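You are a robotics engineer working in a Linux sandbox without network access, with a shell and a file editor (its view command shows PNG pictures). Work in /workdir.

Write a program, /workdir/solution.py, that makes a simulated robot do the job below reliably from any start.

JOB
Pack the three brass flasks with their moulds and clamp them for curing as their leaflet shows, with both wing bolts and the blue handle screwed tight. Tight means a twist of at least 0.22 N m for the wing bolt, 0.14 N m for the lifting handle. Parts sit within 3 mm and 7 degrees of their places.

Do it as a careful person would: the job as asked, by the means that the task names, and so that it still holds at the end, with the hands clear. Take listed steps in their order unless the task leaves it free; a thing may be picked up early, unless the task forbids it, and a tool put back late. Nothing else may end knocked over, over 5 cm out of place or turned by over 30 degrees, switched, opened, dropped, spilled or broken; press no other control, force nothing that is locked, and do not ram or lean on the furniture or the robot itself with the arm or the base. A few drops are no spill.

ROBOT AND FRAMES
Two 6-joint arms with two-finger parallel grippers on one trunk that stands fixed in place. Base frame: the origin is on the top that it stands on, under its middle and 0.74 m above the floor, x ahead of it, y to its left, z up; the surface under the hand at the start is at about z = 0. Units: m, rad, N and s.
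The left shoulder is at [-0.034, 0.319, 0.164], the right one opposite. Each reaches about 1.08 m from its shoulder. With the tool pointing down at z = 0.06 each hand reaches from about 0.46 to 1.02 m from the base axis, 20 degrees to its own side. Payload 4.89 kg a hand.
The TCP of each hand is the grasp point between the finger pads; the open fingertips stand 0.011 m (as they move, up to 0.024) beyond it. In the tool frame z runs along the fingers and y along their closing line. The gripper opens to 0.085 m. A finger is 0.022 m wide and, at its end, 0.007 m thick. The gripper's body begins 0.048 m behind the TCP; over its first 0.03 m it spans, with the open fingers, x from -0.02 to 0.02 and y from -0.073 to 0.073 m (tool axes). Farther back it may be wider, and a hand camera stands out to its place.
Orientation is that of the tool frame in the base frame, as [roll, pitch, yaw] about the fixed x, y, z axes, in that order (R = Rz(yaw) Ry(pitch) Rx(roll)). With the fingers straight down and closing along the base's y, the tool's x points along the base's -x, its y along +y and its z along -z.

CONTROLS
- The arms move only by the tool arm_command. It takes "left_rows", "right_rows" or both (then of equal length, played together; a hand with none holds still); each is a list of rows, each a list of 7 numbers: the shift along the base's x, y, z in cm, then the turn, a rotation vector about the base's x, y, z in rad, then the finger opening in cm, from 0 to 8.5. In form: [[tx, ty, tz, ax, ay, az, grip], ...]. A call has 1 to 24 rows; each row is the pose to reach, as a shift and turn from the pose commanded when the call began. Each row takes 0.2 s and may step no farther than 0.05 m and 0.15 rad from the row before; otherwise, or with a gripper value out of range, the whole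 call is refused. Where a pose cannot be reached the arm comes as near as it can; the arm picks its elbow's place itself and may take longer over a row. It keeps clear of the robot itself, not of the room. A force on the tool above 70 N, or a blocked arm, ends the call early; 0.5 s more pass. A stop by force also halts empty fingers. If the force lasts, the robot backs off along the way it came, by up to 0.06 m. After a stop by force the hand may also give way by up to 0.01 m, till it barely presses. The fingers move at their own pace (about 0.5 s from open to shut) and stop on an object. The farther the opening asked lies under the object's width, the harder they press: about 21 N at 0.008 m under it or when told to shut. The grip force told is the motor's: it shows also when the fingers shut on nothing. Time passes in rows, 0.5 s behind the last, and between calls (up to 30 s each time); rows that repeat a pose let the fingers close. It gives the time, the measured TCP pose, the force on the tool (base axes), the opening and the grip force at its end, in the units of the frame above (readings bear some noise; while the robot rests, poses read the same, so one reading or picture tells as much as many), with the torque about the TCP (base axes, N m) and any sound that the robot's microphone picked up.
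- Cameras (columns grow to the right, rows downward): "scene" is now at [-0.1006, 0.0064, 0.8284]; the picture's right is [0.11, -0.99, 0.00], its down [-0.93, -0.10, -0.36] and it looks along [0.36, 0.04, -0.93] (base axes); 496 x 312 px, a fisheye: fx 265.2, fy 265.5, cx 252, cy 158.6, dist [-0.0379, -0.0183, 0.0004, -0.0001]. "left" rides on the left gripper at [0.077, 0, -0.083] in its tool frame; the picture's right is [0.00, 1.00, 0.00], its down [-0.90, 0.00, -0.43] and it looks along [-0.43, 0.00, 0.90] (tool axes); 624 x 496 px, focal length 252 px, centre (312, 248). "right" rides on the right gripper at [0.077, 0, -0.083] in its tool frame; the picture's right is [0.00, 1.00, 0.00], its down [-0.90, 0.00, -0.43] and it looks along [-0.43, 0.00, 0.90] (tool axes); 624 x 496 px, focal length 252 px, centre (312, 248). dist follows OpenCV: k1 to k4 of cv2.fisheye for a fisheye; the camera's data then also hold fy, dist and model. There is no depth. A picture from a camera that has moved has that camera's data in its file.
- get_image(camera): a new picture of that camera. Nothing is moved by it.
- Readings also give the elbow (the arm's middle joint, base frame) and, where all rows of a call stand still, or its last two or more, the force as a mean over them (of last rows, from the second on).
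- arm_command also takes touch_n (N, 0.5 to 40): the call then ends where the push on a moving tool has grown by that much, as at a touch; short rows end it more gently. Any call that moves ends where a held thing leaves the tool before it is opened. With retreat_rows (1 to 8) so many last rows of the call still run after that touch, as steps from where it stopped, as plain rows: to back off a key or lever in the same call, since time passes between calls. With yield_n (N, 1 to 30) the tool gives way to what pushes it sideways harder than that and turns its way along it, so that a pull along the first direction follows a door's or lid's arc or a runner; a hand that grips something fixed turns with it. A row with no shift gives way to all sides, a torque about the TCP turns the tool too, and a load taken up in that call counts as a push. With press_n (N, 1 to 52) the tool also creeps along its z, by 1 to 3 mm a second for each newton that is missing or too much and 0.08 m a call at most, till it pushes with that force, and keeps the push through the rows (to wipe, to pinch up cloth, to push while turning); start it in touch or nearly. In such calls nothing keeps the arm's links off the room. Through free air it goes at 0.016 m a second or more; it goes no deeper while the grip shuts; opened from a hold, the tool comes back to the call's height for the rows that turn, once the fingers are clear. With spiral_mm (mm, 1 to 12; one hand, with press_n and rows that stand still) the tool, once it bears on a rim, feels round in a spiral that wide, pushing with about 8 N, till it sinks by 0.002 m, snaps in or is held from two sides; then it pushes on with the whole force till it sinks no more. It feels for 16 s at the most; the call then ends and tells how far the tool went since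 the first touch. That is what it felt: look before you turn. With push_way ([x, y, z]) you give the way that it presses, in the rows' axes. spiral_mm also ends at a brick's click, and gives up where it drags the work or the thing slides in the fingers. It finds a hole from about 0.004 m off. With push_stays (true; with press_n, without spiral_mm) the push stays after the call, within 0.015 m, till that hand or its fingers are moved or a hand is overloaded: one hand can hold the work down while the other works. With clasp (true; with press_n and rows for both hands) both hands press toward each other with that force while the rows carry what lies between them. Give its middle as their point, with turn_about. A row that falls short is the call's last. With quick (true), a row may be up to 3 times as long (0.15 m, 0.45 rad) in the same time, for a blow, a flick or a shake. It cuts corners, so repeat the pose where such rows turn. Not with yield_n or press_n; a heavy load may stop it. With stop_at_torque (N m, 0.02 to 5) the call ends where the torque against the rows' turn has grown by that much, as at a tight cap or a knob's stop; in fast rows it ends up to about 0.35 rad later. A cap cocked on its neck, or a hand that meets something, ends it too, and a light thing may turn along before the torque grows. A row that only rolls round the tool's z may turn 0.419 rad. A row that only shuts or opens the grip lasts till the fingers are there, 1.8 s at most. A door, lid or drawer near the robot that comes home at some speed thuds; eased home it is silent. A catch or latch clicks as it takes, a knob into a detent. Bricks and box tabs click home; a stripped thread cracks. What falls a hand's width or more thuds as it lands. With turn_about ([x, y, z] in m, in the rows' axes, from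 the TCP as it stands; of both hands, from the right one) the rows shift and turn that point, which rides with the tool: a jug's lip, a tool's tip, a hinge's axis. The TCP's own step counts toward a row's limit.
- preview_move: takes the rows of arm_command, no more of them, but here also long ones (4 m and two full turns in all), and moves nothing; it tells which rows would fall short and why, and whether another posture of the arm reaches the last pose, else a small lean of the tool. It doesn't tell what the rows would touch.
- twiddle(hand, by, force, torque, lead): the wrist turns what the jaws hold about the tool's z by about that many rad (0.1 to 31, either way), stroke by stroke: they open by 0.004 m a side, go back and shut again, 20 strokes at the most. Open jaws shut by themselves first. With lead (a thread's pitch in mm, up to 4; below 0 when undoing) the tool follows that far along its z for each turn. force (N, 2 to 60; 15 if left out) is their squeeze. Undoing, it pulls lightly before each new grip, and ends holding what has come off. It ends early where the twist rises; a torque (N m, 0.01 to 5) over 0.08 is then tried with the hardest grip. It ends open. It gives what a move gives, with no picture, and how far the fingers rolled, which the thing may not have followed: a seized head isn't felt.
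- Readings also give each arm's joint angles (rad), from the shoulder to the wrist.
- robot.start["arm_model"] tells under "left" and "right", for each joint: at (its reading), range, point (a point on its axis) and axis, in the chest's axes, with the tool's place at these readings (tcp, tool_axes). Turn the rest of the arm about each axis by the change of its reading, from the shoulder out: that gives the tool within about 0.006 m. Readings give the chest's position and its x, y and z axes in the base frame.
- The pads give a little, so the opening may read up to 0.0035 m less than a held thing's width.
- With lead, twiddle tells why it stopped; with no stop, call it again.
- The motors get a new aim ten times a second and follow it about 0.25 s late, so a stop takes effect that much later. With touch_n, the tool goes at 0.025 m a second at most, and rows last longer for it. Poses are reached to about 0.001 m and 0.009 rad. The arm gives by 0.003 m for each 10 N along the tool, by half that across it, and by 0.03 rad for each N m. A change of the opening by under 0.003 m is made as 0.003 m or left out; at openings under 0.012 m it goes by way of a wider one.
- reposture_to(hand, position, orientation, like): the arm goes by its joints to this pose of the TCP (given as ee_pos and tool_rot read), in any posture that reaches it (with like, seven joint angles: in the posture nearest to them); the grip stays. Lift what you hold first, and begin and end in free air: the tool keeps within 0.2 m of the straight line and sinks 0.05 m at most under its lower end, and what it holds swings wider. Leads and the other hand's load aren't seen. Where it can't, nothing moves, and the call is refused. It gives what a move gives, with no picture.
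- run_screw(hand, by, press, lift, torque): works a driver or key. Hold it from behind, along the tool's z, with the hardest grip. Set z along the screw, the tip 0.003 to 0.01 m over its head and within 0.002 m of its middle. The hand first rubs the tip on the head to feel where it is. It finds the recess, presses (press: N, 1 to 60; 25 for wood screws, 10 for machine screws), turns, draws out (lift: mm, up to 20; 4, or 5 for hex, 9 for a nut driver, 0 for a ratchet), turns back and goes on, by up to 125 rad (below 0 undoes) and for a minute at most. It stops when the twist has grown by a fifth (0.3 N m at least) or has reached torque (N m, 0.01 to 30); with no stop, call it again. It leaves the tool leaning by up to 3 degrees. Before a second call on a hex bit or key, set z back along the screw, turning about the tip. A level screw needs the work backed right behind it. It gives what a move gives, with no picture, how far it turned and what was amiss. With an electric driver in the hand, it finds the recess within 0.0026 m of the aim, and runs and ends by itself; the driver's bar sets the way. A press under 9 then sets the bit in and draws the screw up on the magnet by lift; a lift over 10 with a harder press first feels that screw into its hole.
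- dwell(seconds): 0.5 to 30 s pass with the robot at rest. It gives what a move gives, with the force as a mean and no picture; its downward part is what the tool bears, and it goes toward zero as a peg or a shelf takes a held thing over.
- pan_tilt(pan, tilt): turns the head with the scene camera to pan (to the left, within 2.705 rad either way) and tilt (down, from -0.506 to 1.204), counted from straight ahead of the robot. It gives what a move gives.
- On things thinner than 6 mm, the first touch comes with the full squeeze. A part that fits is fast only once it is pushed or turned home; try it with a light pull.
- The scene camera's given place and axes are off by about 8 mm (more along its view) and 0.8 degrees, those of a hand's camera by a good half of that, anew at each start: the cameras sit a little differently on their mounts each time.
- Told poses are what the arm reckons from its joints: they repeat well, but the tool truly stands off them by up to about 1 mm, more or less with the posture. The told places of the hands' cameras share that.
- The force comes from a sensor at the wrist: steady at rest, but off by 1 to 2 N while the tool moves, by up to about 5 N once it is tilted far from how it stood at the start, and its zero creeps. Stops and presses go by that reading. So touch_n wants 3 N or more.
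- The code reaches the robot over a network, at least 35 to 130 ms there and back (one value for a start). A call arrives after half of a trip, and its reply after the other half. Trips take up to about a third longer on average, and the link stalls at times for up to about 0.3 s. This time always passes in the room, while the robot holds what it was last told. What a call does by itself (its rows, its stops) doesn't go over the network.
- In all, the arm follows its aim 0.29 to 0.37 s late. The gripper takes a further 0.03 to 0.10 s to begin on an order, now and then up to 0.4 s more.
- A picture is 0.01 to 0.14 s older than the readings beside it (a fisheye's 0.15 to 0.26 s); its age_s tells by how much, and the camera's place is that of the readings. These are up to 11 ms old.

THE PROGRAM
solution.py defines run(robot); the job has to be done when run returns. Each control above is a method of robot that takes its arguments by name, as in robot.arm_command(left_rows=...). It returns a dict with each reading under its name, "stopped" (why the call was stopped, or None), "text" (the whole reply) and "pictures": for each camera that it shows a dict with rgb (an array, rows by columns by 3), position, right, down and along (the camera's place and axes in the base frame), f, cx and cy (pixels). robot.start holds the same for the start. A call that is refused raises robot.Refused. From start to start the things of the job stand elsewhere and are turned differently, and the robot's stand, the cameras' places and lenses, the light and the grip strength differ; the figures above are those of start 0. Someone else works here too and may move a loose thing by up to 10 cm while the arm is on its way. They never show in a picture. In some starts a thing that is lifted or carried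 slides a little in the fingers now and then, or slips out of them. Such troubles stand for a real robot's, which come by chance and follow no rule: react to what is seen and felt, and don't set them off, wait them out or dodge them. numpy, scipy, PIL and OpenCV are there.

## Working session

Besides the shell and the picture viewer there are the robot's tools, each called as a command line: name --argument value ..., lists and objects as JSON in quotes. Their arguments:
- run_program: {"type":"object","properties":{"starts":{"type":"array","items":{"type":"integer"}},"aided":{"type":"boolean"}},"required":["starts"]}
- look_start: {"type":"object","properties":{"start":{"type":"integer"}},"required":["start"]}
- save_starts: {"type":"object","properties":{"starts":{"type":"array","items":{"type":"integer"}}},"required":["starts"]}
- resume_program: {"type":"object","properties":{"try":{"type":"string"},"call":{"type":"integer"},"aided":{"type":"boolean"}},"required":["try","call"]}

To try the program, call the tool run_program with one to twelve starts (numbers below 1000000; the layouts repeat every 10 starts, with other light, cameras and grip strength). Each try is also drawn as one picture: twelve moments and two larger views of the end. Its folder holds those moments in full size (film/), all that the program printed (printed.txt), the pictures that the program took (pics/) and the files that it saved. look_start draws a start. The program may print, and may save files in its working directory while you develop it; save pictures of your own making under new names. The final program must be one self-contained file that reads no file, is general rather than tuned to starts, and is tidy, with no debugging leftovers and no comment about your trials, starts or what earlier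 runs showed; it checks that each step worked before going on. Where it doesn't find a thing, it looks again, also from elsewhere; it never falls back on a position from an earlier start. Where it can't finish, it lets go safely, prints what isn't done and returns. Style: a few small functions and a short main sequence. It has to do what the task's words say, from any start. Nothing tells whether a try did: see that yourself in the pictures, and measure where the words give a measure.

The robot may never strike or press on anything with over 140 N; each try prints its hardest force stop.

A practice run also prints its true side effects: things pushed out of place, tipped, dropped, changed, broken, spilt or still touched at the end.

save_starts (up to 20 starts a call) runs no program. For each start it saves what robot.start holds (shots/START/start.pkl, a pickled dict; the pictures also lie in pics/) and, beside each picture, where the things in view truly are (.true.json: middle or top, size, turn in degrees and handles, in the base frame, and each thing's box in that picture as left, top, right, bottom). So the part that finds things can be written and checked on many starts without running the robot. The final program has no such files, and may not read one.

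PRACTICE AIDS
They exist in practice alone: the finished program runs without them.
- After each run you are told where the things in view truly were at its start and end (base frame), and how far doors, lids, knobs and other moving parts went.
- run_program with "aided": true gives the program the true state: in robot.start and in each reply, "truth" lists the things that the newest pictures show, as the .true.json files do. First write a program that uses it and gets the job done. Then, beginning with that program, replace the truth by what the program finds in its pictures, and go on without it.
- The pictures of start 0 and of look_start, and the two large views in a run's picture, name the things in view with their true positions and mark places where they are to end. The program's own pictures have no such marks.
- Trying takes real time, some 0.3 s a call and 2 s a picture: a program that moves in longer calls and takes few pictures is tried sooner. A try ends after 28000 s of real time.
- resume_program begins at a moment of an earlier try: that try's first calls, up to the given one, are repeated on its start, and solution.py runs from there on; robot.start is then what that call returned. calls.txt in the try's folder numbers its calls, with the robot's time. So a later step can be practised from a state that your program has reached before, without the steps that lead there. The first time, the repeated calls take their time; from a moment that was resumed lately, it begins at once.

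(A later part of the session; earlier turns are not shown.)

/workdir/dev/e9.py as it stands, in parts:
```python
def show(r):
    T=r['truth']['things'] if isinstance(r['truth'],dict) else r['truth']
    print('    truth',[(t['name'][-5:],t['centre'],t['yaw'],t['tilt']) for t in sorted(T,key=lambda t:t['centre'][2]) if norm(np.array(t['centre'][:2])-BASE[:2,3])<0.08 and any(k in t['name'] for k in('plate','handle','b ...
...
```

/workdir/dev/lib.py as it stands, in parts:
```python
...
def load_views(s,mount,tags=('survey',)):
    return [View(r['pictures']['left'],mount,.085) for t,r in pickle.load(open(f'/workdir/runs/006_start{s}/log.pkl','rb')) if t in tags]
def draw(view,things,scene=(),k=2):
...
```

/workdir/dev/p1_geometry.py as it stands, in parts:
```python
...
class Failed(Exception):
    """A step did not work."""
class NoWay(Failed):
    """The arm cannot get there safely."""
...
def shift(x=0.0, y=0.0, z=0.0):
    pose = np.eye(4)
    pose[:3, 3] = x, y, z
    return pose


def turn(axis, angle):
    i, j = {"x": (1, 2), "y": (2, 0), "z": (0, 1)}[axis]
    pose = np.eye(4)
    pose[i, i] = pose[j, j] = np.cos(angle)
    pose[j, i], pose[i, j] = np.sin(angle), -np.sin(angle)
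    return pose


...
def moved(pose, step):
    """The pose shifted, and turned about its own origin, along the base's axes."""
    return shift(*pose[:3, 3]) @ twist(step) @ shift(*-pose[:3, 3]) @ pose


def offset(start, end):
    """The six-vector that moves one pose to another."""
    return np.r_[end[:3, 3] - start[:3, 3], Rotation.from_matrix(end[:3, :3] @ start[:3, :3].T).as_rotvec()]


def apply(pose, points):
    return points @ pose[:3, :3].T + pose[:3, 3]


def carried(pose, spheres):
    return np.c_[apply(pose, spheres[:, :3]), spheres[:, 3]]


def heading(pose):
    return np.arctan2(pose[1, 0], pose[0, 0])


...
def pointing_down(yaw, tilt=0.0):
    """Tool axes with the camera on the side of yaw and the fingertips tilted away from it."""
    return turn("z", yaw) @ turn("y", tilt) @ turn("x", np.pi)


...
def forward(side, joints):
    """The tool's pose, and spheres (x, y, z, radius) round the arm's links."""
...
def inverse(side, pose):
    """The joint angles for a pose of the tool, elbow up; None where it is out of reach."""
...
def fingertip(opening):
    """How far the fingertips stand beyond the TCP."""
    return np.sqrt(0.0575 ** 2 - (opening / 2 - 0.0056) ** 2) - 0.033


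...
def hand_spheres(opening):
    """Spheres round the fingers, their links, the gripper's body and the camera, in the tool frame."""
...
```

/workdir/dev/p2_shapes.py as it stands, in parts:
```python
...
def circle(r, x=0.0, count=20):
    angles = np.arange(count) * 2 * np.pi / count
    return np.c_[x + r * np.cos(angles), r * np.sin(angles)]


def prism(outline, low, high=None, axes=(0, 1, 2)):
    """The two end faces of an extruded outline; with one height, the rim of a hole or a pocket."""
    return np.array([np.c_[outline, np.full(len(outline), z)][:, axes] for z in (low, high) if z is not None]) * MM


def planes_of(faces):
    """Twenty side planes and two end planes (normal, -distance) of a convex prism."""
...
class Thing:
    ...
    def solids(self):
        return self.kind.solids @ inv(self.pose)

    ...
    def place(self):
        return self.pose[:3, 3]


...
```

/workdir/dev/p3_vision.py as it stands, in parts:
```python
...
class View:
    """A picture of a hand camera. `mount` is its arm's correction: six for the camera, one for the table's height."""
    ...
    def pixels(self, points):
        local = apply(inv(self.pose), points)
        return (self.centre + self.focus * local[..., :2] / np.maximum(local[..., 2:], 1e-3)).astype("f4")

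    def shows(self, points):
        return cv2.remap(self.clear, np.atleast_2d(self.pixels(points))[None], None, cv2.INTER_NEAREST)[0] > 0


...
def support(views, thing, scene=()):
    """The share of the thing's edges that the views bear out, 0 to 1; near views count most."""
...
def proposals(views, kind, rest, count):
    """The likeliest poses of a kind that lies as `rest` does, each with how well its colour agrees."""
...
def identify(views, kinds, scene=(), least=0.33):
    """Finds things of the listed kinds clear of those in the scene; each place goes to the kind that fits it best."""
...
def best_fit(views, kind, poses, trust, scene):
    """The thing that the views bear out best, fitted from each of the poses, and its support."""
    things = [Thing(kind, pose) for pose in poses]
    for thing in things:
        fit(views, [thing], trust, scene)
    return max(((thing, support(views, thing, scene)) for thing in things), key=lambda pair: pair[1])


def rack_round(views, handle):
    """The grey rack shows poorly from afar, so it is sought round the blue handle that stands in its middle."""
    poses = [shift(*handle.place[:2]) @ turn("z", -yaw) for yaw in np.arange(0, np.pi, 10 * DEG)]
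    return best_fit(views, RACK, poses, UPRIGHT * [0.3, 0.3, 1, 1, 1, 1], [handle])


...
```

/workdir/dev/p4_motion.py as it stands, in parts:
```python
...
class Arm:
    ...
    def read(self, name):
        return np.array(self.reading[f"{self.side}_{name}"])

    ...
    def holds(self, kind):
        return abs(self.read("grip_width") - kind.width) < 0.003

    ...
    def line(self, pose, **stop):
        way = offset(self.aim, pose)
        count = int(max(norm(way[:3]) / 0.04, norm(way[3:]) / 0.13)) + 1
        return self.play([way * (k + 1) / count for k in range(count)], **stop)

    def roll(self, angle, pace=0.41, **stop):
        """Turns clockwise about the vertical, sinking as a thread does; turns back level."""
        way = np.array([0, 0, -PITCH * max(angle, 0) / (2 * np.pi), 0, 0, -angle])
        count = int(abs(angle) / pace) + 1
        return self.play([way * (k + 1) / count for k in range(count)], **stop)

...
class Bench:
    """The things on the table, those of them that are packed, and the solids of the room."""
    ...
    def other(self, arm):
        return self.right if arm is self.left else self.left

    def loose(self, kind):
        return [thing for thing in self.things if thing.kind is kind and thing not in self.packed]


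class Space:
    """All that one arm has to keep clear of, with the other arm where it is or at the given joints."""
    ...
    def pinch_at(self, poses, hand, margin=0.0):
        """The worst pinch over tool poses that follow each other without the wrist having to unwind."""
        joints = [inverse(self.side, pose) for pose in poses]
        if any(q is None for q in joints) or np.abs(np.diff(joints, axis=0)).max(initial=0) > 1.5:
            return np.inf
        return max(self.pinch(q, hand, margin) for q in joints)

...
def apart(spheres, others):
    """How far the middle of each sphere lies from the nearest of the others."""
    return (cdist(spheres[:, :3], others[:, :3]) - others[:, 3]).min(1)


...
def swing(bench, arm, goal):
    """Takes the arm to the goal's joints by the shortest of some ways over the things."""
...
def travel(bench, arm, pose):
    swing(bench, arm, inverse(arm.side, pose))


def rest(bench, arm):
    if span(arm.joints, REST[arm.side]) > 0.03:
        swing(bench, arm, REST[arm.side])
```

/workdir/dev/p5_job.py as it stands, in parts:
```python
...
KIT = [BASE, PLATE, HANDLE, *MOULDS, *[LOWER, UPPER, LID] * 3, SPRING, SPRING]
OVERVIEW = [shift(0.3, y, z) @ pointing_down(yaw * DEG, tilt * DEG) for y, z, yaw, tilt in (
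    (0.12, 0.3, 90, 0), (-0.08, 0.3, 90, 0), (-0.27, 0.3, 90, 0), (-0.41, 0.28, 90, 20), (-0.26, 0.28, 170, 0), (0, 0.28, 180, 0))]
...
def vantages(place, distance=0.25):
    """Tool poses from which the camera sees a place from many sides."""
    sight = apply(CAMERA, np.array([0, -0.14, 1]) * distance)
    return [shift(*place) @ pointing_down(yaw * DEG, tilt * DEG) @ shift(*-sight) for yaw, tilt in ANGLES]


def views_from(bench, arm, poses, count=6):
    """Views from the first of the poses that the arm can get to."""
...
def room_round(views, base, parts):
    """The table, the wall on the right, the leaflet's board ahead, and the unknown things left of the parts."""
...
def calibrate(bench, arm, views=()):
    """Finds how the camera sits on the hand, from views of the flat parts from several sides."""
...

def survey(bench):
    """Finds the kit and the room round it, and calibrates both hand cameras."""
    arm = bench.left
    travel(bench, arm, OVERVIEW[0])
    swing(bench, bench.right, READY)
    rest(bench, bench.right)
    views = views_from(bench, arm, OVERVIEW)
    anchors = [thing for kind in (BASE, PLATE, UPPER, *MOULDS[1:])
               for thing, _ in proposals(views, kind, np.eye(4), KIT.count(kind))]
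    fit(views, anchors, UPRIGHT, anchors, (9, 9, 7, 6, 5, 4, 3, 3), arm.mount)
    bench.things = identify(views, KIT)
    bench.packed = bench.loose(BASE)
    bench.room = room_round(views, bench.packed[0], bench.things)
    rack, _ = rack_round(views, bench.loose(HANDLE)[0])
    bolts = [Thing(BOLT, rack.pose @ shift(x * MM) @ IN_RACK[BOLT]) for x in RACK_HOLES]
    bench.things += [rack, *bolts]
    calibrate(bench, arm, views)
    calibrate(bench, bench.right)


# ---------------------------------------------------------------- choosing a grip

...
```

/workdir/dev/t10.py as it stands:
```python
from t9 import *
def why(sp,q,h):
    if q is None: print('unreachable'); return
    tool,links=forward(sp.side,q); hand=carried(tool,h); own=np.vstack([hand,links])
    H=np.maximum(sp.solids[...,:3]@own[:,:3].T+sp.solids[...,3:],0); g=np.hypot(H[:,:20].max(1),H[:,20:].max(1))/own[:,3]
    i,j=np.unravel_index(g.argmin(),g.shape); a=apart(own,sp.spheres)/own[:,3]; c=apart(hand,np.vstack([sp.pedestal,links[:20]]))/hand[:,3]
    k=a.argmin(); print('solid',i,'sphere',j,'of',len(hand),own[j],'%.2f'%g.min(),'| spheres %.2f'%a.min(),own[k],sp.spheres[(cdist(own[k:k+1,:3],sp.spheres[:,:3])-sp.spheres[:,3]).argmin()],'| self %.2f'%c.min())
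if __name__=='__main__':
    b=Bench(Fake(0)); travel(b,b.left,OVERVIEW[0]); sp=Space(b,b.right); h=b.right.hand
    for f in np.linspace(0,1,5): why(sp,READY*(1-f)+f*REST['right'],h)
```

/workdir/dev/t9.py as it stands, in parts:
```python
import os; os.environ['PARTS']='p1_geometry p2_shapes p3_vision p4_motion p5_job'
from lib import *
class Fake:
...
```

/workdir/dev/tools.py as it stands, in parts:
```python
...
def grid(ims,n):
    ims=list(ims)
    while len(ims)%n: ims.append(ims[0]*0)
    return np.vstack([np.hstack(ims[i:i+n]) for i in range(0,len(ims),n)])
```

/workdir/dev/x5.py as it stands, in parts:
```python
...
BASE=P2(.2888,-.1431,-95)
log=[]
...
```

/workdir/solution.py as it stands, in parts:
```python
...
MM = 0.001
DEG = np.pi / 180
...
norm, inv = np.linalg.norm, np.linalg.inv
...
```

```bash
cd /workdir/dev; python3 - <<'E'
s=open('p5_job.py').read()
head=s[:s.index("# ---------------------------------------------------------------- choosing a grip")].rstrip()+"\n"
i=head.index("def survey(bench):")
head=head[:i]+'''def missing(bench):
    wanted = [*KIT, BOLT, BOLT]
    for thing in bench.things:
        with contextlib.suppress(ValueError):
            wanted.remove(thing.kind)
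    return wanted


def recognise(bench, views):
    """Replaces the loose things by those that the views show."""
    racks = bench.loose(RACK)
    bench.things = list(bench.packed)
    bench.things += identify(views, [kind for kind in missing(bench) if kind is not BOLT], bench.packed)
    for handle in bench.loose(HANDLE):
        racks = [rack_round(views, handle)[0]]
    bench.things += racks
    for rack, x in itertools.product(racks, RACK_HOLES):
        bolt, score = best_fit(views, BOLT, [rack.pose @ shift(x * MM) @ IN_RACK[BOLT]], LEANING, bench.things)
        if score > 0.35 and BOLT in missing(bench):
            bench.things.append(bolt)


def search(bench, views):
    """Finds the loose things anew; while some are missing, it looks from further places."""
    recognise(bench, views)
    for arm, y in ((bench.left, -0.25), (bench.left, 0.05), (bench.right, -0.4), (bench.left, -0.1)):
        if missing(bench):
            rest(bench, bench.other(arm))
            views = views + views_from(bench, arm, vantages([0.3, y, 0], 0.36), 4)
            recognise(bench, views)
    if missing(bench):
        raise Failed(f"the {missing(bench)[0].name} is not to be found")


def survey(bench):
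    """Finds the kit and the room round it, and calibrates both hand cameras."""
    arm = bench.left
    travel(bench, arm, OVERVIEW[0])
    swing(bench, bench.right, READY)
    rest(bench, bench.right)
    views = views_from(bench, arm, OVERVIEW)
    anchors = [thing for kind in (BASE, PLATE, UPPER, *MOULDS[1:])
               for thing, _ in proposals(views, kind, np.eye(4), KIT.count(kind))]
    fit(views, anchors, UPRIGHT, anchors, (9, 9, 7, 6, 5, 4, 3, 3), arm.mount)
    search(bench, views)
    bench.packed = bench.loose(BASE)
    bench.room = room_round(views, bench.packed[0], [thing for thing in bench.things if thing.kind in KIT])
    calibrate(bench, arm, views)
    calibrate(bench, bench.right)
'''
open('p5_survey.py','w').write(head)
E
rm p5_job.py; cat > p6_job.py <<'E'


# ---------------------------------------------------------------- choosing a grip

TILTS = np.array([0, 12, -12, 24, -24, 36, -36, 48, -48]) * DEG
SPINS = [turn("z", k * 30 * DEG) for k in range(12)]


def grip_on(kind, tilt=0.0):
    """The tool's pose in a part's frame, with the fingers' lowest corner at the part's `tip`."""
    reach, half = fingertip(kind.width), 0.011
    back = shift((reach - half) * np.sin(tilt), 0, kind.tip + reach * np.cos(tilt) + half * abs(np.sin(tilt)))
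    return back @ pointing_down(0, tilt)


def headroom(bench, goal):
    """How far over its goal a part is carried: clear of the stack, on which only the screws may stand higher."""
    top = max(apply(part.pose, part.kind.points)[:, 2].max() for part in bench.packed if part.kind not in IN_RACK)
    return max(RISE, top + 0.022 - goal[2, 3]) if norm((goal[:3, 3] - bench.packed[0].place)[:2]) < 0.07 else RISE


def pinch_above(space, kind, pose, height=RISE):
    """The pinch of an open hand that comes straight down to a pose."""
    return space.pinch_at([shift(z=z) @ pose for z in {0, 0.02, RISE, height}], hand_spheres(kind.width + PLAY))


def best_grip(bench, thing, goal, extra=()):
    """The arm, the grip and the turns of the thing's and the goal's frame that leave the most room; or None."""
    kind, height, best, least = thing.kind, headroom(bench, goal), None, np.inf
    for arm, handicap in ((bench.left, 0.0), (bench.right, 10.0)):
        space = Space(bench, arm, REST[bench.other(arm).side], extra)
        for tilt, spin in itertools.product(TILTS, SPINS if kind.is_round else SPINS[::6]):
            grip, cost = grip_on(kind, tilt), handicap + abs(tilt) / DEG / 12
            start = thing.pose @ spin @ grip
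            cost += pinch_above(space, kind, start) if cost < least else np.inf
            same_way = SPINS[0 if (thing.pose @ spin)[:3, 0] @ goal[:3, 0] > 0 else 6]
            for end_spin in SPINS if kind.is_round or kind is BOLT else [same_way]:
                end = goal @ end_spin @ grip
                total = cost + 0.3 * (norm(offset(arm.aim, start)[3:]) + norm(offset(start, end)[3:]))
                total += pinch_above(space, kind, end, height) if total < least else np.inf
                if total < least:
                    best, least = (arm, grip, spin, end_spin), total
    return best


def free_spots(bench, kind, near):
    """Poses on the table, nearest first, with room for a part and for the fingers."""
    base = bench.packed[0]
    taken = np.vstack([apply(thing.pose, thing.kind.points[::3])[:, :2] for thing in bench.things])
    spots = [shift(*base.place[:2] + [x, y]) @ turn("z", heading(base.pose))
             for x in np.arange(-0.16, 0.17, 0.02) for y in np.arange(-0.24, 0.21, 0.02)]
    return sorted((spot for spot in spots if cdist(apply(spot, kind.points[::3])[:, :2], taken).min() > 0.028),
                  key=lambda spot: norm(spot[:2, 3] - near[:2]))


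# ---------------------------------------------------------------- taking and placing

def refit(view, thing, scene, least=0.5):
    """Corrects a thing's pose from a near view, which has to bear it out."""
    fit([view], [thing], LEANING if thing.kind is BOLT else UPRIGHT, scene)
    if support([view], thing, scene) < least:
        raise Failed(f"the {thing.kind.name} is not where it should be")


def grasp(arm, kind, pose):
    """Comes down to a pose with open fingers and closes them on a part."""
    arm.line(shift(z=0.04) @ pose)
    if arm.line(pose, touch_n=8) and arm.pose[2, 3] - pose[2, 3] > 0.002:
        raise Failed(f"the fingers met something beside the {kind.name}")
    arm.grip(kind.width - SQUEEZE)
    if not arm.holds(kind):
        raise Failed(f"the {kind.name} is not between the fingers")


def ungrasp(arm, kind):
    arm.load = None
    arm.grip(kind.width + PLAY)
    arm.line(shift(z=RISE) @ arm.aim)


def take(bench, thing, goal):
    """Lifts a thing in a grip that suits its goal; gives the arm and the turn of the goal's frame."""
    plan = best_grip(bench, thing, goal)
    if plan is None:
        raise NoWay(f"there is no room to take the {thing.kind.name}")
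    arm, grip, spin, end_spin = plan
    thing.pose = thing.pose @ spin
    rest(bench, bench.other(arm))
    arm.opening = thing.kind.width + PLAY
    travel(bench, arm, shift(z=RISE) @ thing.pose @ grip)
    refit(arm.look(), thing, bench.things)
    grasp(arm, thing.kind, thing.pose @ grip)
    bench.things.remove(thing)
    arm.load = Thing(thing.kind, inv(grip))
    arm.line(shift(z=RISE) @ arm.aim)
    return arm, end_spin


def hover(bench, arm, goal):
    """Carries the load over its goal and measures how it lies in the fingers; gives the view and the load as seen."""
    travel(bench, arm, shift(z=headroom(bench, goal)) @ goal @ inv(arm.load.pose))
    view = arm.look()
    held = Thing(arm.load.kind, view.tool @ arm.load.pose)
    fit([view], [held], IN_JAWS)
    if support([view], held) < 0.45:
        raise Failed(f"the {held.kind.name} has shifted in the fingers")
    arm.load.pose = inv(view.tool) @ held.pose
    return view, held


def set_down(bench, arm, goal, slack):
    """Lowers the load till it bears; lifts it again, and says so, if it stands more than slack too high."""
    pose = goal @ inv(arm.load.pose)
    above = shift(z=headroom(bench, goal)) @ pose
    arm.line(shift(z=-0.008) @ above)
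    arm.line(shift(z=-0.005) @ pose, touch_n=8)
    seated = arm.pose[2, 3] - pose[2, 3] < slack
    if not seated:
        arm.line(above)
    return seated


def release(bench, arm, goal):
    """Lets go of the load at its goal, and gives it as it is seen to lie."""
    thing = Thing(arm.load.kind, goal)
    bench.things.append(thing)
    ungrasp(arm, thing.kind)
    refit(arm.look(), thing, bench.things)
    return thing


def seat_for(kind, carrier, place, base):
    """A part's pose on its carrier; those that sit in a pocket use its play to keep the stack over the base."""
    pose = carrier.pose @ place
    drift = offset(pose, base.pose) * [1, 1, 0, 0, 0, 0]
    drift[5] = (heading(base.pose) - heading(pose) + np.pi / 2) % np.pi - np.pi / 2
    play = np.array([0.5 * MM] * 3 + [1.5 * DEG] * 3) * (kind in (LOWER, LID, PLATE))
    return moved(pose, np.clip(drift / 2, -play, play))


def install(bench, kind, carrier, z, x=0):
    """Puts a part of a kind on its carrier, z mm up and x mm along."""
    base = bench.packed[0]
    seat = functools.partial(seat_for, kind, carrier, shift(x * MM, 0, z * MM), base)
    thing = min(bench.loose(kind), key=lambda thing: norm(thing.place - base.place))
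    arm, spin = take(bench, thing, seat())
    for _ in range(3):
        view, held = hover(bench, arm, seat() @ spin)
        for part in dict.fromkeys([base, carrier]):
            refit(view, part, [*bench.things, held], 0.35)
        if set_down(bench, arm, seat() @ spin, 0.008 if kind is SPRING else 0.0018):
            break
    else:
        raise Failed(f"the {kind.name} does not go into its place")
    thing = release(bench, arm, seat() @ spin)
    bench.packed.append(thing)
    return thing


def set_aside(bench, thing, goal, extra):
    """Moves a thing to a spot from which it can be taken to its goal."""
    for spot in free_spots(bench, thing.kind, thing.place):
        if best_grip(bench, Thing(thing.kind, spot), goal, extra) and best_grip(bench, thing, spot):
            arm, spin = take(bench, thing, spot)
            hover(bench, arm, spot @ spin)
            set_down(bench, arm, spot @ spin, np.inf)
            return release(bench, arm, spot @ spin)
    raise NoWay(f"there is no room to move the {thing.kind.name}")


def make_room(bench):
    """Moves the plate away in good time if the stack would come to stand in the way of taking it."""
    base, (plate,) = bench.packed[0], bench.loose(PLATE)
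    goal, stack = base.pose @ shift(z=0.14), [planes_of(prism(OCTAGON, 0, 143)) @ inv(base.pose)]
    if not best_grip(bench, plate, goal, stack):
        set_aside(bench, plate, goal, stack)


# ---------------------------------------------------------------- screwing

SNUG = 0.1
FINE_STEP = {HANDLE: 0.06, BOLT: 0.2}


def half_turn_start(bench, arm, thing, other_joints=None):
    """The pinch and the tool's pose at the beginning of the half turn over a screw that has most room."""
    space, hand = Space(bench, arm, other_joints), hand_spheres(thing.kind.width + PLAY)
    starts = [shift(*thing.place) @ spin @ grip_on(thing.kind) for spin in SPINS]
    pinches = [space.pinch_at([start @ turn("z", angle) for angle in np.linspace(-0.2, np.pi + 0.2, 9)], hand)
               + abs(inverse(arm.side, start @ turn("z", np.pi / 2))[5]) if inverse(arm.side, start @ turn("z", np.pi / 2)) is not None
               else np.inf for start in starts]
    return min(pinches), starts[np.argmin(pinches)]


def stroke(arm, kind, angle, torque, idle):
    """Turns the gripped screw by an angle, fast while it runs freely; tells whether it has reached the torque."""
    end, fast = heading(arm.aim) - angle, True
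    while (left := (heading(arm.aim) - end + 1) % (2 * np.pi) - 1) > 0.02:
        if fast and arm.roll(left, min(0.41, 4 * FINE_STEP[kind]), stop_at_torque=SNUG):
            fast = False
            continue
        if not fast:
            arm.roll(min(left, FINE_STEP[kind]))
        twist = abs(arm.read("ft_torque")[2] - idle)
        if twist >= torque:
            return True
        fast = twist < SNUG
    return False


def tighten(bench, arm, thing, torque):
    """Screws a thing down by half turns till it takes the torque."""
    kind = thing.kind
    pinch, start = half_turn_start(bench, arm, thing)
    if pinch == np.inf:
        raise NoWay(f"there is no room to turn the {kind.name}")
    arm.opening = kind.width + PLAY
    travel(bench, arm, shift(z=RISE) @ start)
    refit(arm.look(), thing, bench.things)
    lead = 0.0 if kind.is_round else (heading(start) - heading(thing.pose)) % np.pi
    pose = shift(*apply(thing.pose, grip_on(kind)[:3, 3]) - start[:3, 3]) @ start
    arm.line(shift(z=RISE) @ pose @ turn("z", lead / 2))
    arm.line(shift(z=RISE) @ pose @ turn("z", lead))
    idle = arm.read("ft_torque")[2]
    grasp(arm, kind, pose @ turn("z", lead))
    for _ in range(18):
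        if stroke(arm, kind, np.pi - lead, torque, idle):
            thing.pose = arm.aim @ inv(grip_on(kind))
            return ungrasp(arm, kind)
        arm.grip(kind.width + PLAY)
        arm.roll(-np.pi)
        idle, lead = arm.read("ft_torque")[2], 0.0
        arm.grip(kind.width - SQUEEZE)
        if not arm.holds(kind):
            break
    raise Failed(f"the {kind.name} does not come tight")


def steadying_grip(bench, arm, plate, other_joints):
    """The pinch and the tool's pose of the best hold on an end of the plate, leaning away from its middle."""
    space = Space(bench, arm, other_joints)
    poses = [plate.pose @ end @ shift(x=0.062) @ grip_on(PLATE, tilt * DEG) for end in SPINS[::6] for tilt in (55, 45)]
    pinches = [pinch_above(space, PLATE, pose) for pose in poses]
    return min(pinches), poses[np.argmin(pinches)]


def tighten_handle(bench, handle, plate, torque):
    """One hand keeps the plate, and the flasks under it, from turning while the other screws the handle in."""
    options = []
    for arm in bench.arms:
        helper = bench.other(arm)
        pinch, start = half_turn_start(bench, arm, handle, REST[helper.side])
        if pinch < np.inf:
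            hold_pinch, hold = steadying_grip(bench, helper, plate, inverse(arm.side, start))
            options.append((pinch + hold_pinch, arm, helper, hold))
    pinch, arm, helper, hold = min(options, key=lambda option: option[0], default=(np.inf, *[None] * 3))
    if pinch == np.inf:
        raise NoWay("there is no room for both hands at the plate")
    rest(bench, arm)
    helper.opening = PLATE.width + PLAY
    travel(bench, helper, shift(z=RISE) @ hold)
    grasp(helper, PLATE, hold)
    tighten(bench, arm, handle, torque)
    rest(bench, arm)
    ungrasp(helper, PLATE)


def tighten_bolt(bench, bolt, torque):
    rest(bench, bench.right)
    tighten(bench, bench.left, bolt, torque)


# ---------------------------------------------------------------- the job

def let_go(bench):
    """Sets down what is held, opens the fingers and raises the hands."""
    for arm in bench.arms:
        if arm.load:
            for spot in free_spots(bench, arm.load.kind, arm.aim[:3, 3]):
                spin = min(SPINS[::6], key=lambda spin: norm(offset(spot @ spin, arm.aim @ arm.load.pose)[3:]))
                pose = spot @ spin @ inv(arm.load.pose)
                if pinch_above(Space(bench, arm), arm.load.kind, pose) < np.inf:
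                    travel(bench, arm, shift(z=RISE) @ pose)
                    set_down(bench, arm, spot @ spin, np.inf)
                    break
        if arm.aim[2, 3] < 0.26:
            arm.load = None
            arm.grip(min(WIDE, max(arm.opening, float(arm.read("grip_width")) + PLAY * (arm.read("grasp_force") > 5))))
            arm.line(shift(z=0.04) @ arm.aim)


def persist(bench, step, *arguments):
    """Does a step; after a mishap it lets go, finds the loose things anew and tries again."""
    for _ in range(4):
        try:
            return step(bench, *arguments)
        except Failed as mishap:
            print(f"Trying again: {mishap}.")
            let_go(bench)
            rest(bench, bench.right)
            search(bench, views_from(bench, bench.left, OVERVIEW))
    return step(bench, *arguments)


def pack_and_clamp(bench):
    """The leaflet's steps; heights are in mm over the part below."""
    survey(bench)
    persist(bench, make_room)
    top = bench.packed[0]
    for mould in MOULDS:
        lower = persist(bench, install, LOWER, top, 11 if top.kind is BASE else 9.05)
        persist(bench, install, mould, lower, 7)
        upper = persist(bench, install, UPPER, lower, 19)
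        top = persist(bench, install, LID, upper, 15)
    plate = persist(bench, install, PLATE, top, 9.05)
    for x in POSTS:
        persist(bench, install, SPRING, plate, 14, x)
    handle = persist(bench, install, HANDLE, plate, 11.8)
    persist(bench, tighten_handle, handle, plate, 0.23)
    bolts = [persist(bench, install, BOLT, plate, -82, x) for x in POSTS]
    for torque, bolt in ((SNUG, bolts[0]), (0.32, bolts[1]), (0.32, bolts[0])):
        persist(bench, tighten_bolt, bolt, torque)
    rest(bench, bench.left)


def run(robot):
    bench = Bench(robot)
    try:
        pack_and_clamp(bench)
        print("Done.")
    except (Failed, robot.Refused) as reason:
        print(f"Not finished: {reason}.")
        with contextlib.suppress(Failed, robot.Refused):
            let_go(bench)
E
sed -i "s/p4_motion p5_job/p4_motion p5_survey p6_job/" t9.py
cat > t11.py <<'E'
from t10 import *
import lib
KINDS={k.name:k for k in [*KIT,BOLT,RACK]}
def load(s,R):
    b=Bench(R); T,b.room=pickle.load(open(f'../tmp/world{s}.pkl','rb')); b.things=[Thing(KINDS[n],p) for n,p in T]; b.packed=b.loose(BASE); return b
class V: pass
def look(arm): v=V(); v.tool=arm.aim; return v
def stub():
    Arm.look=look; Arm.holds=lambda a,k:True; lib.fit=lambda *a,**k:None; lib.support=lambda *a,**k:1
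    def sv(b): travel(b,b.left,OVERVIEW[0]); swing(b,b.right,READY); rest(b,b.right); rest(b,b.left); out.append('rv%d'%len(views_from(b,b.right,vantages(b.packed[0].place),9)))
    lib.survey=sv; lib.persist=lambda b,f,*a:f(b,*a)
    n=[0]
    def st(arm,kind,angle,torque,idle):
        arm.roll(angle); n[0]+=1; return n[0]%2==0
    lib.stroke=st
    bg=lib.best_grip; tk=lib.take
    def take(b,t,g):
        p=bg(b,t,g)
        if p:
            sp=Space(b,p[0],REST[b.other(p[0]).side]); out.append('%s:%s%+.0f(%.0f,%.0f)'%(t.kind.name[:3],p[0].side[0],np.arcsin(-p[1][0,2])/DEG,pinch_above(sp,t.kind,t.pose@p[2]@p[1]),pinch_above(sp,t.kind,g@p[3]@p[1])))
        return tk(b,t,g)
    lib.take=take; tg=lib.tighten
    def tighten(b,a,t,q): out.append('turn:%s%.0f'%(a.side[0],half_turn_start(b,a,t)[0])); return tg(b,a,t,q)
    lib.tighten=tighten
out=[]
if __name__=='__main__':
  stub()
  for s in map(int,sys.argv[1:]):
    R=Fake(s); b=load(s,R); out.clear(); t0=time.time()
    try: pack_and_clamp(b); res='ok'
    except Failed as e: res='FAIL '+str(e)
    print(s,res,'t %.0f cpu %.0f'%(R.t,time.time()-t0),' '.join(out),flush=True)
E
export OMP_NUM_THREADS=1 OPENBLAS_NUM_THREADS=1; (timeout 560 python3 t11.py 0 1 2 3 4 > ../tmp/o1.txt 2>&1 & timeout 560 python3 t11.py 5 6 7 8 9 > ../tmp/o2.txt 2>&1; wait); cat ../tmp/o1.txt ../tmp/o2.txt
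```

```text
0 FAIL there is no room to take the lid t 172 cpu 10 rv7 low:l-0(0,0) yel:l-0(0,0) upp:l-24(7,0) lid:l-0(0,0) low:l-12(0,0) blu:l-0(0,0) upp:l-24(23,0)
1 FAIL the right arm finds no free way t 226 cpu 15 rv3 low:l-0(0,0) yel:l-0(0,0) upp:l-24(1,0) lid:l-0(0,0) low:l-0(0,0) blu:l-0(0,0) upp:l-24(0,0) lid:r-36(0,0) low:l-0(0,0) pin:l-0(0,0) upp:l-0(0,0) lid:r+36(0,0) pre:l-24(0,0)
2 FAIL there is no room to take the lower half t 95 cpu 10 rv3 low:l-0(0,0) yel:l-0(0,0) upp:l-24(9,0) lid:l-24(14,0)
3 FAIL there is no room to take the lid t 160 cpu 11 rv7 low:l-0(0,0) yel:l-0(0,0) upp:l-0(0,0) lid:l-0(0,0) low:l-0(0,0) blu:l-0(0,0) upp:l-12(3,0)
4 FAIL the right arm finds no free way t 136 cpu 13 rv3 low:l-0(0,0) yel:l-0(0,0) upp:l+24(23,0) lid:l-0(0,0) low:l-0(0,0) blu:l-0(0,0) upp:l-24(0,0) lid:r-48(0,0)
5 FAIL there is no room to take the lid t 187 cpu 13 rv3 low:l-0(0,0) yel:l-0(0,0) upp:l-36(12,0) lid:l-24(16,0) low:l-0(0,0) blu:l-0(0,0) upp:l-24(0,0) lid:l-0(0,0) low:l-0(0,0) pin:l-0(0,0) upp:l-0(0,0)
6 FAIL the right arm finds no free way t 3 cpu 0 
7 FAIL there is no room to take the lid t 209 cpu 12 rv7 low:l-0(0,0) yel:l-0(0,0) upp:l-24(7,0) lid:l-0(0,0) low:l-0(0,0) blu:l-0(0,0) upp:l-0(0,0) lid:l-36(16,0) low:l-24(0,0) pin:l-0(0,0) upp:l-36(18,0)
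8 FAIL there is no room to take the lid t 171 cpu 13 rv7 low:l-0(0,0) yel:l-0(0,0) upp:l-24(1,0) lid:l-0(0,0) low:l-0(0,0) blu:l-0(0,0) upp:l-24(11,0)
9 FAIL there is no room for both hands at the plate t 273 cpu 25 rv3 low:l-0(0,0) yel:l-0(0,0) upp:l-36(0,0) lid:l-0(0,0) low:l-0(0,0) blu:l-0(0,0) upp:l-36(15,0) lid:l-36(16,0) low:l-0(0,0) pin:l-0(0,0) upp:l-0(0,0) lid:r-48(0,0) pre:l-0(0,0) spr:l-0(0,0) spr:l-0(0,0) han:l+12(12,0)
```

```bash
cd /workdir/dev; cat > t12.py <<'E'
from t11 import *
def worst(b,sp,pose,h):
    q=inverse(sp.side,pose)
    if q is None: return 'x'
    tool,links=forward(sp.side,q); hand=carried(tool,h); own=np.vstack([hand,links])
    H=np.maximum(sp.solids[...,:3]@own[:,:3].T+sp.solids[...,3:],0); g=np.hypot(H[:,:20].max(1),H[:,20:].max(1))/own[:,3]
    names=['table','wall','board','others'][:len(b.room)]+[t.kind.name[:3] for t in b.things for _ in t.kind.solids]
    i,j=np.unravel_index(g.argmin(),g.shape); a=apart(own,sp.spheres)/own[:,3]; c=apart(hand,np.vstack([sp.pedestal,links[:20]]))/hand[:,3]
    v,n,j=min((g.min(),names[i],j),(a.min(),'robot',a.argmin()),(c.min(),'self',c.argmin()))
    part='link%d'%(j-len(hand)) if j>=len(hand) else 'body' if j<10 else 'cam' if j<16 else 'fin%d'%((j-16)%46)
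    return '%s/%s %.2f'%(n,part,v)
def explain(b,t):
    print('  ',t.kind.name,t.place.round(3),'%.0f'%(heading(t.pose)/DEG))
    for arm in b.arms:
        sp=Space(b,arm,REST[b.other(arm).side])
        for k in (0,6): print('    ',arm.side[0],k,' | '.join('%+.0f %s'%(tl/DEG,worst(b,sp,t.pose@SPINS[k]@grip_on(t.kind,tl),hand_spheres(t.kind.width+PLAY))) for tl in sorted(TILTS) if inverse(arm.side,t.pose@SPINS[k]@grip_on(t.kind,tl)) is not None))
if __name__=='__main__':
  stub(); tk=lib.take
  def take(b,t,g):
    try: return tk(b,t,g)
    except Failed: explain(b,t); raise
  lib.take=take
  for s in map(int,sys.argv[1:]):
    R=Fake(s); b=load(s,R); print(s)
    try: pack_and_clamp(b)
    except Failed as e: print('  ',e)
E
export OMP_NUM_THREADS=1 OPENBLAS_NUM_THREADS=1; (timeout 560 python3 t12.py 0 2 3  > ../tmp/o1.txt 2>&1 & timeout 560 python3 t12.py 5 7 8 > ../tmp/o2.txt 2>&1; wait); cat ../tmp/o1.txt ../tmp/o2.txt
```

```text
0
   lid [ 0.228 -0.461  0.   ] -81
     l 0 -36 robot/link15 0.56 | -24 robot/link15 0.47 | -12 robot/link15 0.33 | +0 wall/cam 0.00
     l 6 +0 robot/link15 0.40 | +12 robot/link15 0.33 | +24 robot/link15 0.47 | +36 robot/link15 0.56 | +48 robot/link15 0.57
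     r 0 
     r 6 -48 wall/body 0.00 | -36 wall/body 0.00 | -24 self/cam -0.14
   there is no room to take the lid
2
   lower half [ 0.343  0.007 -0.   ] -92
     l 0 -48 others/link30 0.42 | -36 low/fin18 0.66 | -24 low/fin18 0.66 | -12 low/fin18 0.66 | +0 low/fin18 0.66 | +12 low/fin32 0.86 | +24 low/fin32 0.86 | +36 low/fin32 0.86 | +48 low/fin32 0.85
     l 6 -48 low/fin18 0.85 | -36 low/fin18 0.86 | -24 low/fin18 0.86 | -12 low/fin18 0.86 | +0 low/fin32 0.66 | +12 low/fin32 0.66 | +24 low/fin32 0.66 | +36 low/fin32 0.66 | +48 others/link30 0.42
     r 0 -48 low/fin18 0.66 | -36 low/fin18 0.66 | -24 low/fin18 0.66 | -12 low/fin18 0.66 | +0 low/fin18 0.66 | +12 low/fin32 0.86 | +24 low/fin32 0.86 | +36 low/fin32 0.86 | +48 low/fin32 0.85
     r 6 -48 low/fin18 0.85 | -36 low/fin18 0.86 | -24 low/fin18 0.86 | -12 low/fin18 0.86 | +0 low/fin32 0.66 | +12 low/fin32 0.66 | +24 low/fin32 0.66 | +36 low/fin32 0.66 | +48 low/fin32 0.66
   there is no room to take the lower half
3
   lid [ 0.229 -0.434 -0.   ] -83
     l 0 -48 upp/link26 0.59 | -36 robot/link15 0.66 | -24 robot/link15 0.58 | -12 robot/link15 0.48 | +0 robot/link15 0.38
     l 6 +0 robot/link15 0.38 | +12 robot/link15 0.48 | +24 robot/link15 0.58 | +36 robot/link15 0.66 | +48 upp/link26 0.59
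     r 0 +24 wall/body 0.00
     r 6 -48 wall/body 0.00 | -36 self/cam -0.11 | -24 self/cam -0.95
   there is no room to take the lid
5
   lid [ 0.295 -0.429 -0.   ] -57
     l 0 -24 robot/link15 0.69 | -12 robot/link15 0.71
     l 6 +0 robot/link15 0.86 | +12 robot/link15 0.71 | +24 robot/link15 0.69 | +36 robot/link15 0.63 | +48 low/link26 0.00
     r 0 +12 wall/link25 0.49 | +24 wall/link24 0.00
     r 6 -48 wall/body 0.00 | -36 wall/body 0.00 | -24 wall/link24 0.00 | -12 wall/link25 0.49
   there is no room to take the lid
7
   lid [ 0.209 -0.466  0.   ] -110
     l 0 -48 upp/link27 0.00 | -36 robot/link15 0.86 | -24 robot/link15 0.61 | -12 robot/link15 0.38 | +0 wall/cam 0.00
     l 6 +0 robot/link15 0.24 | +12 robot/link15 0.38 | +24 robot/link15 0.61 | +36 robot/link15 0.86 | +48 upp/link27 0.00
     r 0 
     r 6 -48 self/cam -1.09 | -36 self/cam -2.73
   there is no room to take the lid
8
   lid [ 0.406 -0.404  0.   ] -97
     l 0 -48 han/fin40 0.00 | -36 han/fin26 0.02 | -24 han/fin26 0.08 | -12 han/fin26 1.26 | +0 win/fin41 1.04
     l 6 +0 win/fin27 1.04 | +12 han/fin40 1.26 | +24 han/fin40 0.08 | +36 han/fin40 0.02 | +48 han/fin26 0.00
     r 0 -48 han/fin40 0.00 | -36 han/fin26 0.02 | -24 han/fin26 0.08 | -12 han/fin26 1.26 | +0 wall/link25 0.69 | +12 wall/link25 0.02 | +24 wall/link24 0.00 | +36 wall/body 0.00 | +48 wall/body 0.00
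     r 6 -48 wall/body 0.00 | -36 wall/body 0.00 | -24 wall/link24 0.00 | -12 wall/link25 0.02 | +0 wall/link25 0.69 | +12 han/fin40 1.26 | +24 han/fin40 0.08 | +36 han/fin40 0.02 | +48 han/fin26 0.00
   there is no room to take the lid
```

```bash
cd /workdir/dev; cat > t13.py <<'E'
from t9 import *
M=pickle.load(open('../tmp/mounts.pkl','rb')); ims=[]
V=load_views(0,M[0],('survey','calib'))
C=pickle.load(open('../runs/007_start0/log.pkl','rb'))
for t,r in C:
    if t.startswith('above') and 'lid' in t: print(t,r['last']['left_ee_pos'],r['last']['left_joint angles'],r['last']['left_elbow'])
D=pickle.load(open('../runs/004_start0/log.pkl','rb'))
V+=[View(r['pictures']['left'],M[0],.085) for _,r in D if 'left' in r['pictures']]
sc=sorted(V,key=lambda v:-v.shows(np.c_[np.zeros(20),np.zeros(20),np.linspace(0,.4,20)]).sum())[:6]
for v in sc:
    im=draw(v,[],k=1); print(v.pose[:3,3])
    for x in (-.1,-.05,0,.05):
        for z in np.arange(0,.41,.05):
            p=np.array([[x,0,z]])
            if apply(inv(v.pose),p)[0,2]>.02: u=v.pixels(p)[0]; cv2.circle(im,(int(u[0]),int(u[1])),2,(0,255,0) if x==0 else (255,0,255),-1)
    ims.append(im)
cv2.imwrite('../tmp/a.png',grid(ims,3))
E
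python3 t13.py
```

```text
above lid [0.4567, -0.2147, 0.0857] [0.833, 0.71, 0.0, 1.278, 1.99, 1.571, -0.546] [0.241, 0.2101, 0.4859]
above lid [0.2275, -0.4602, 0.0875] [1.22, 0.965, 0.0, 0.89, 2.114, 1.527, -0.178] [0.1732, 0.089, 0.406]
above lid [0.3553, -0.4677, 0.0879] [1.098, 1.047, 0.0, 0.77, 2.166, 1.541, -0.086] [0.2211, 0.089, 0.3769]
[0.2978 0.194  0.3781]
[0.2975 0.0569 0.3912]
[ 0.2971 -0.0064  0.3779]
[ 0.2867 -0.1548  0.2541]
[ 0.2972 -0.1966  0.3775]
[ 0.2974 -0.314   0.3276]
```

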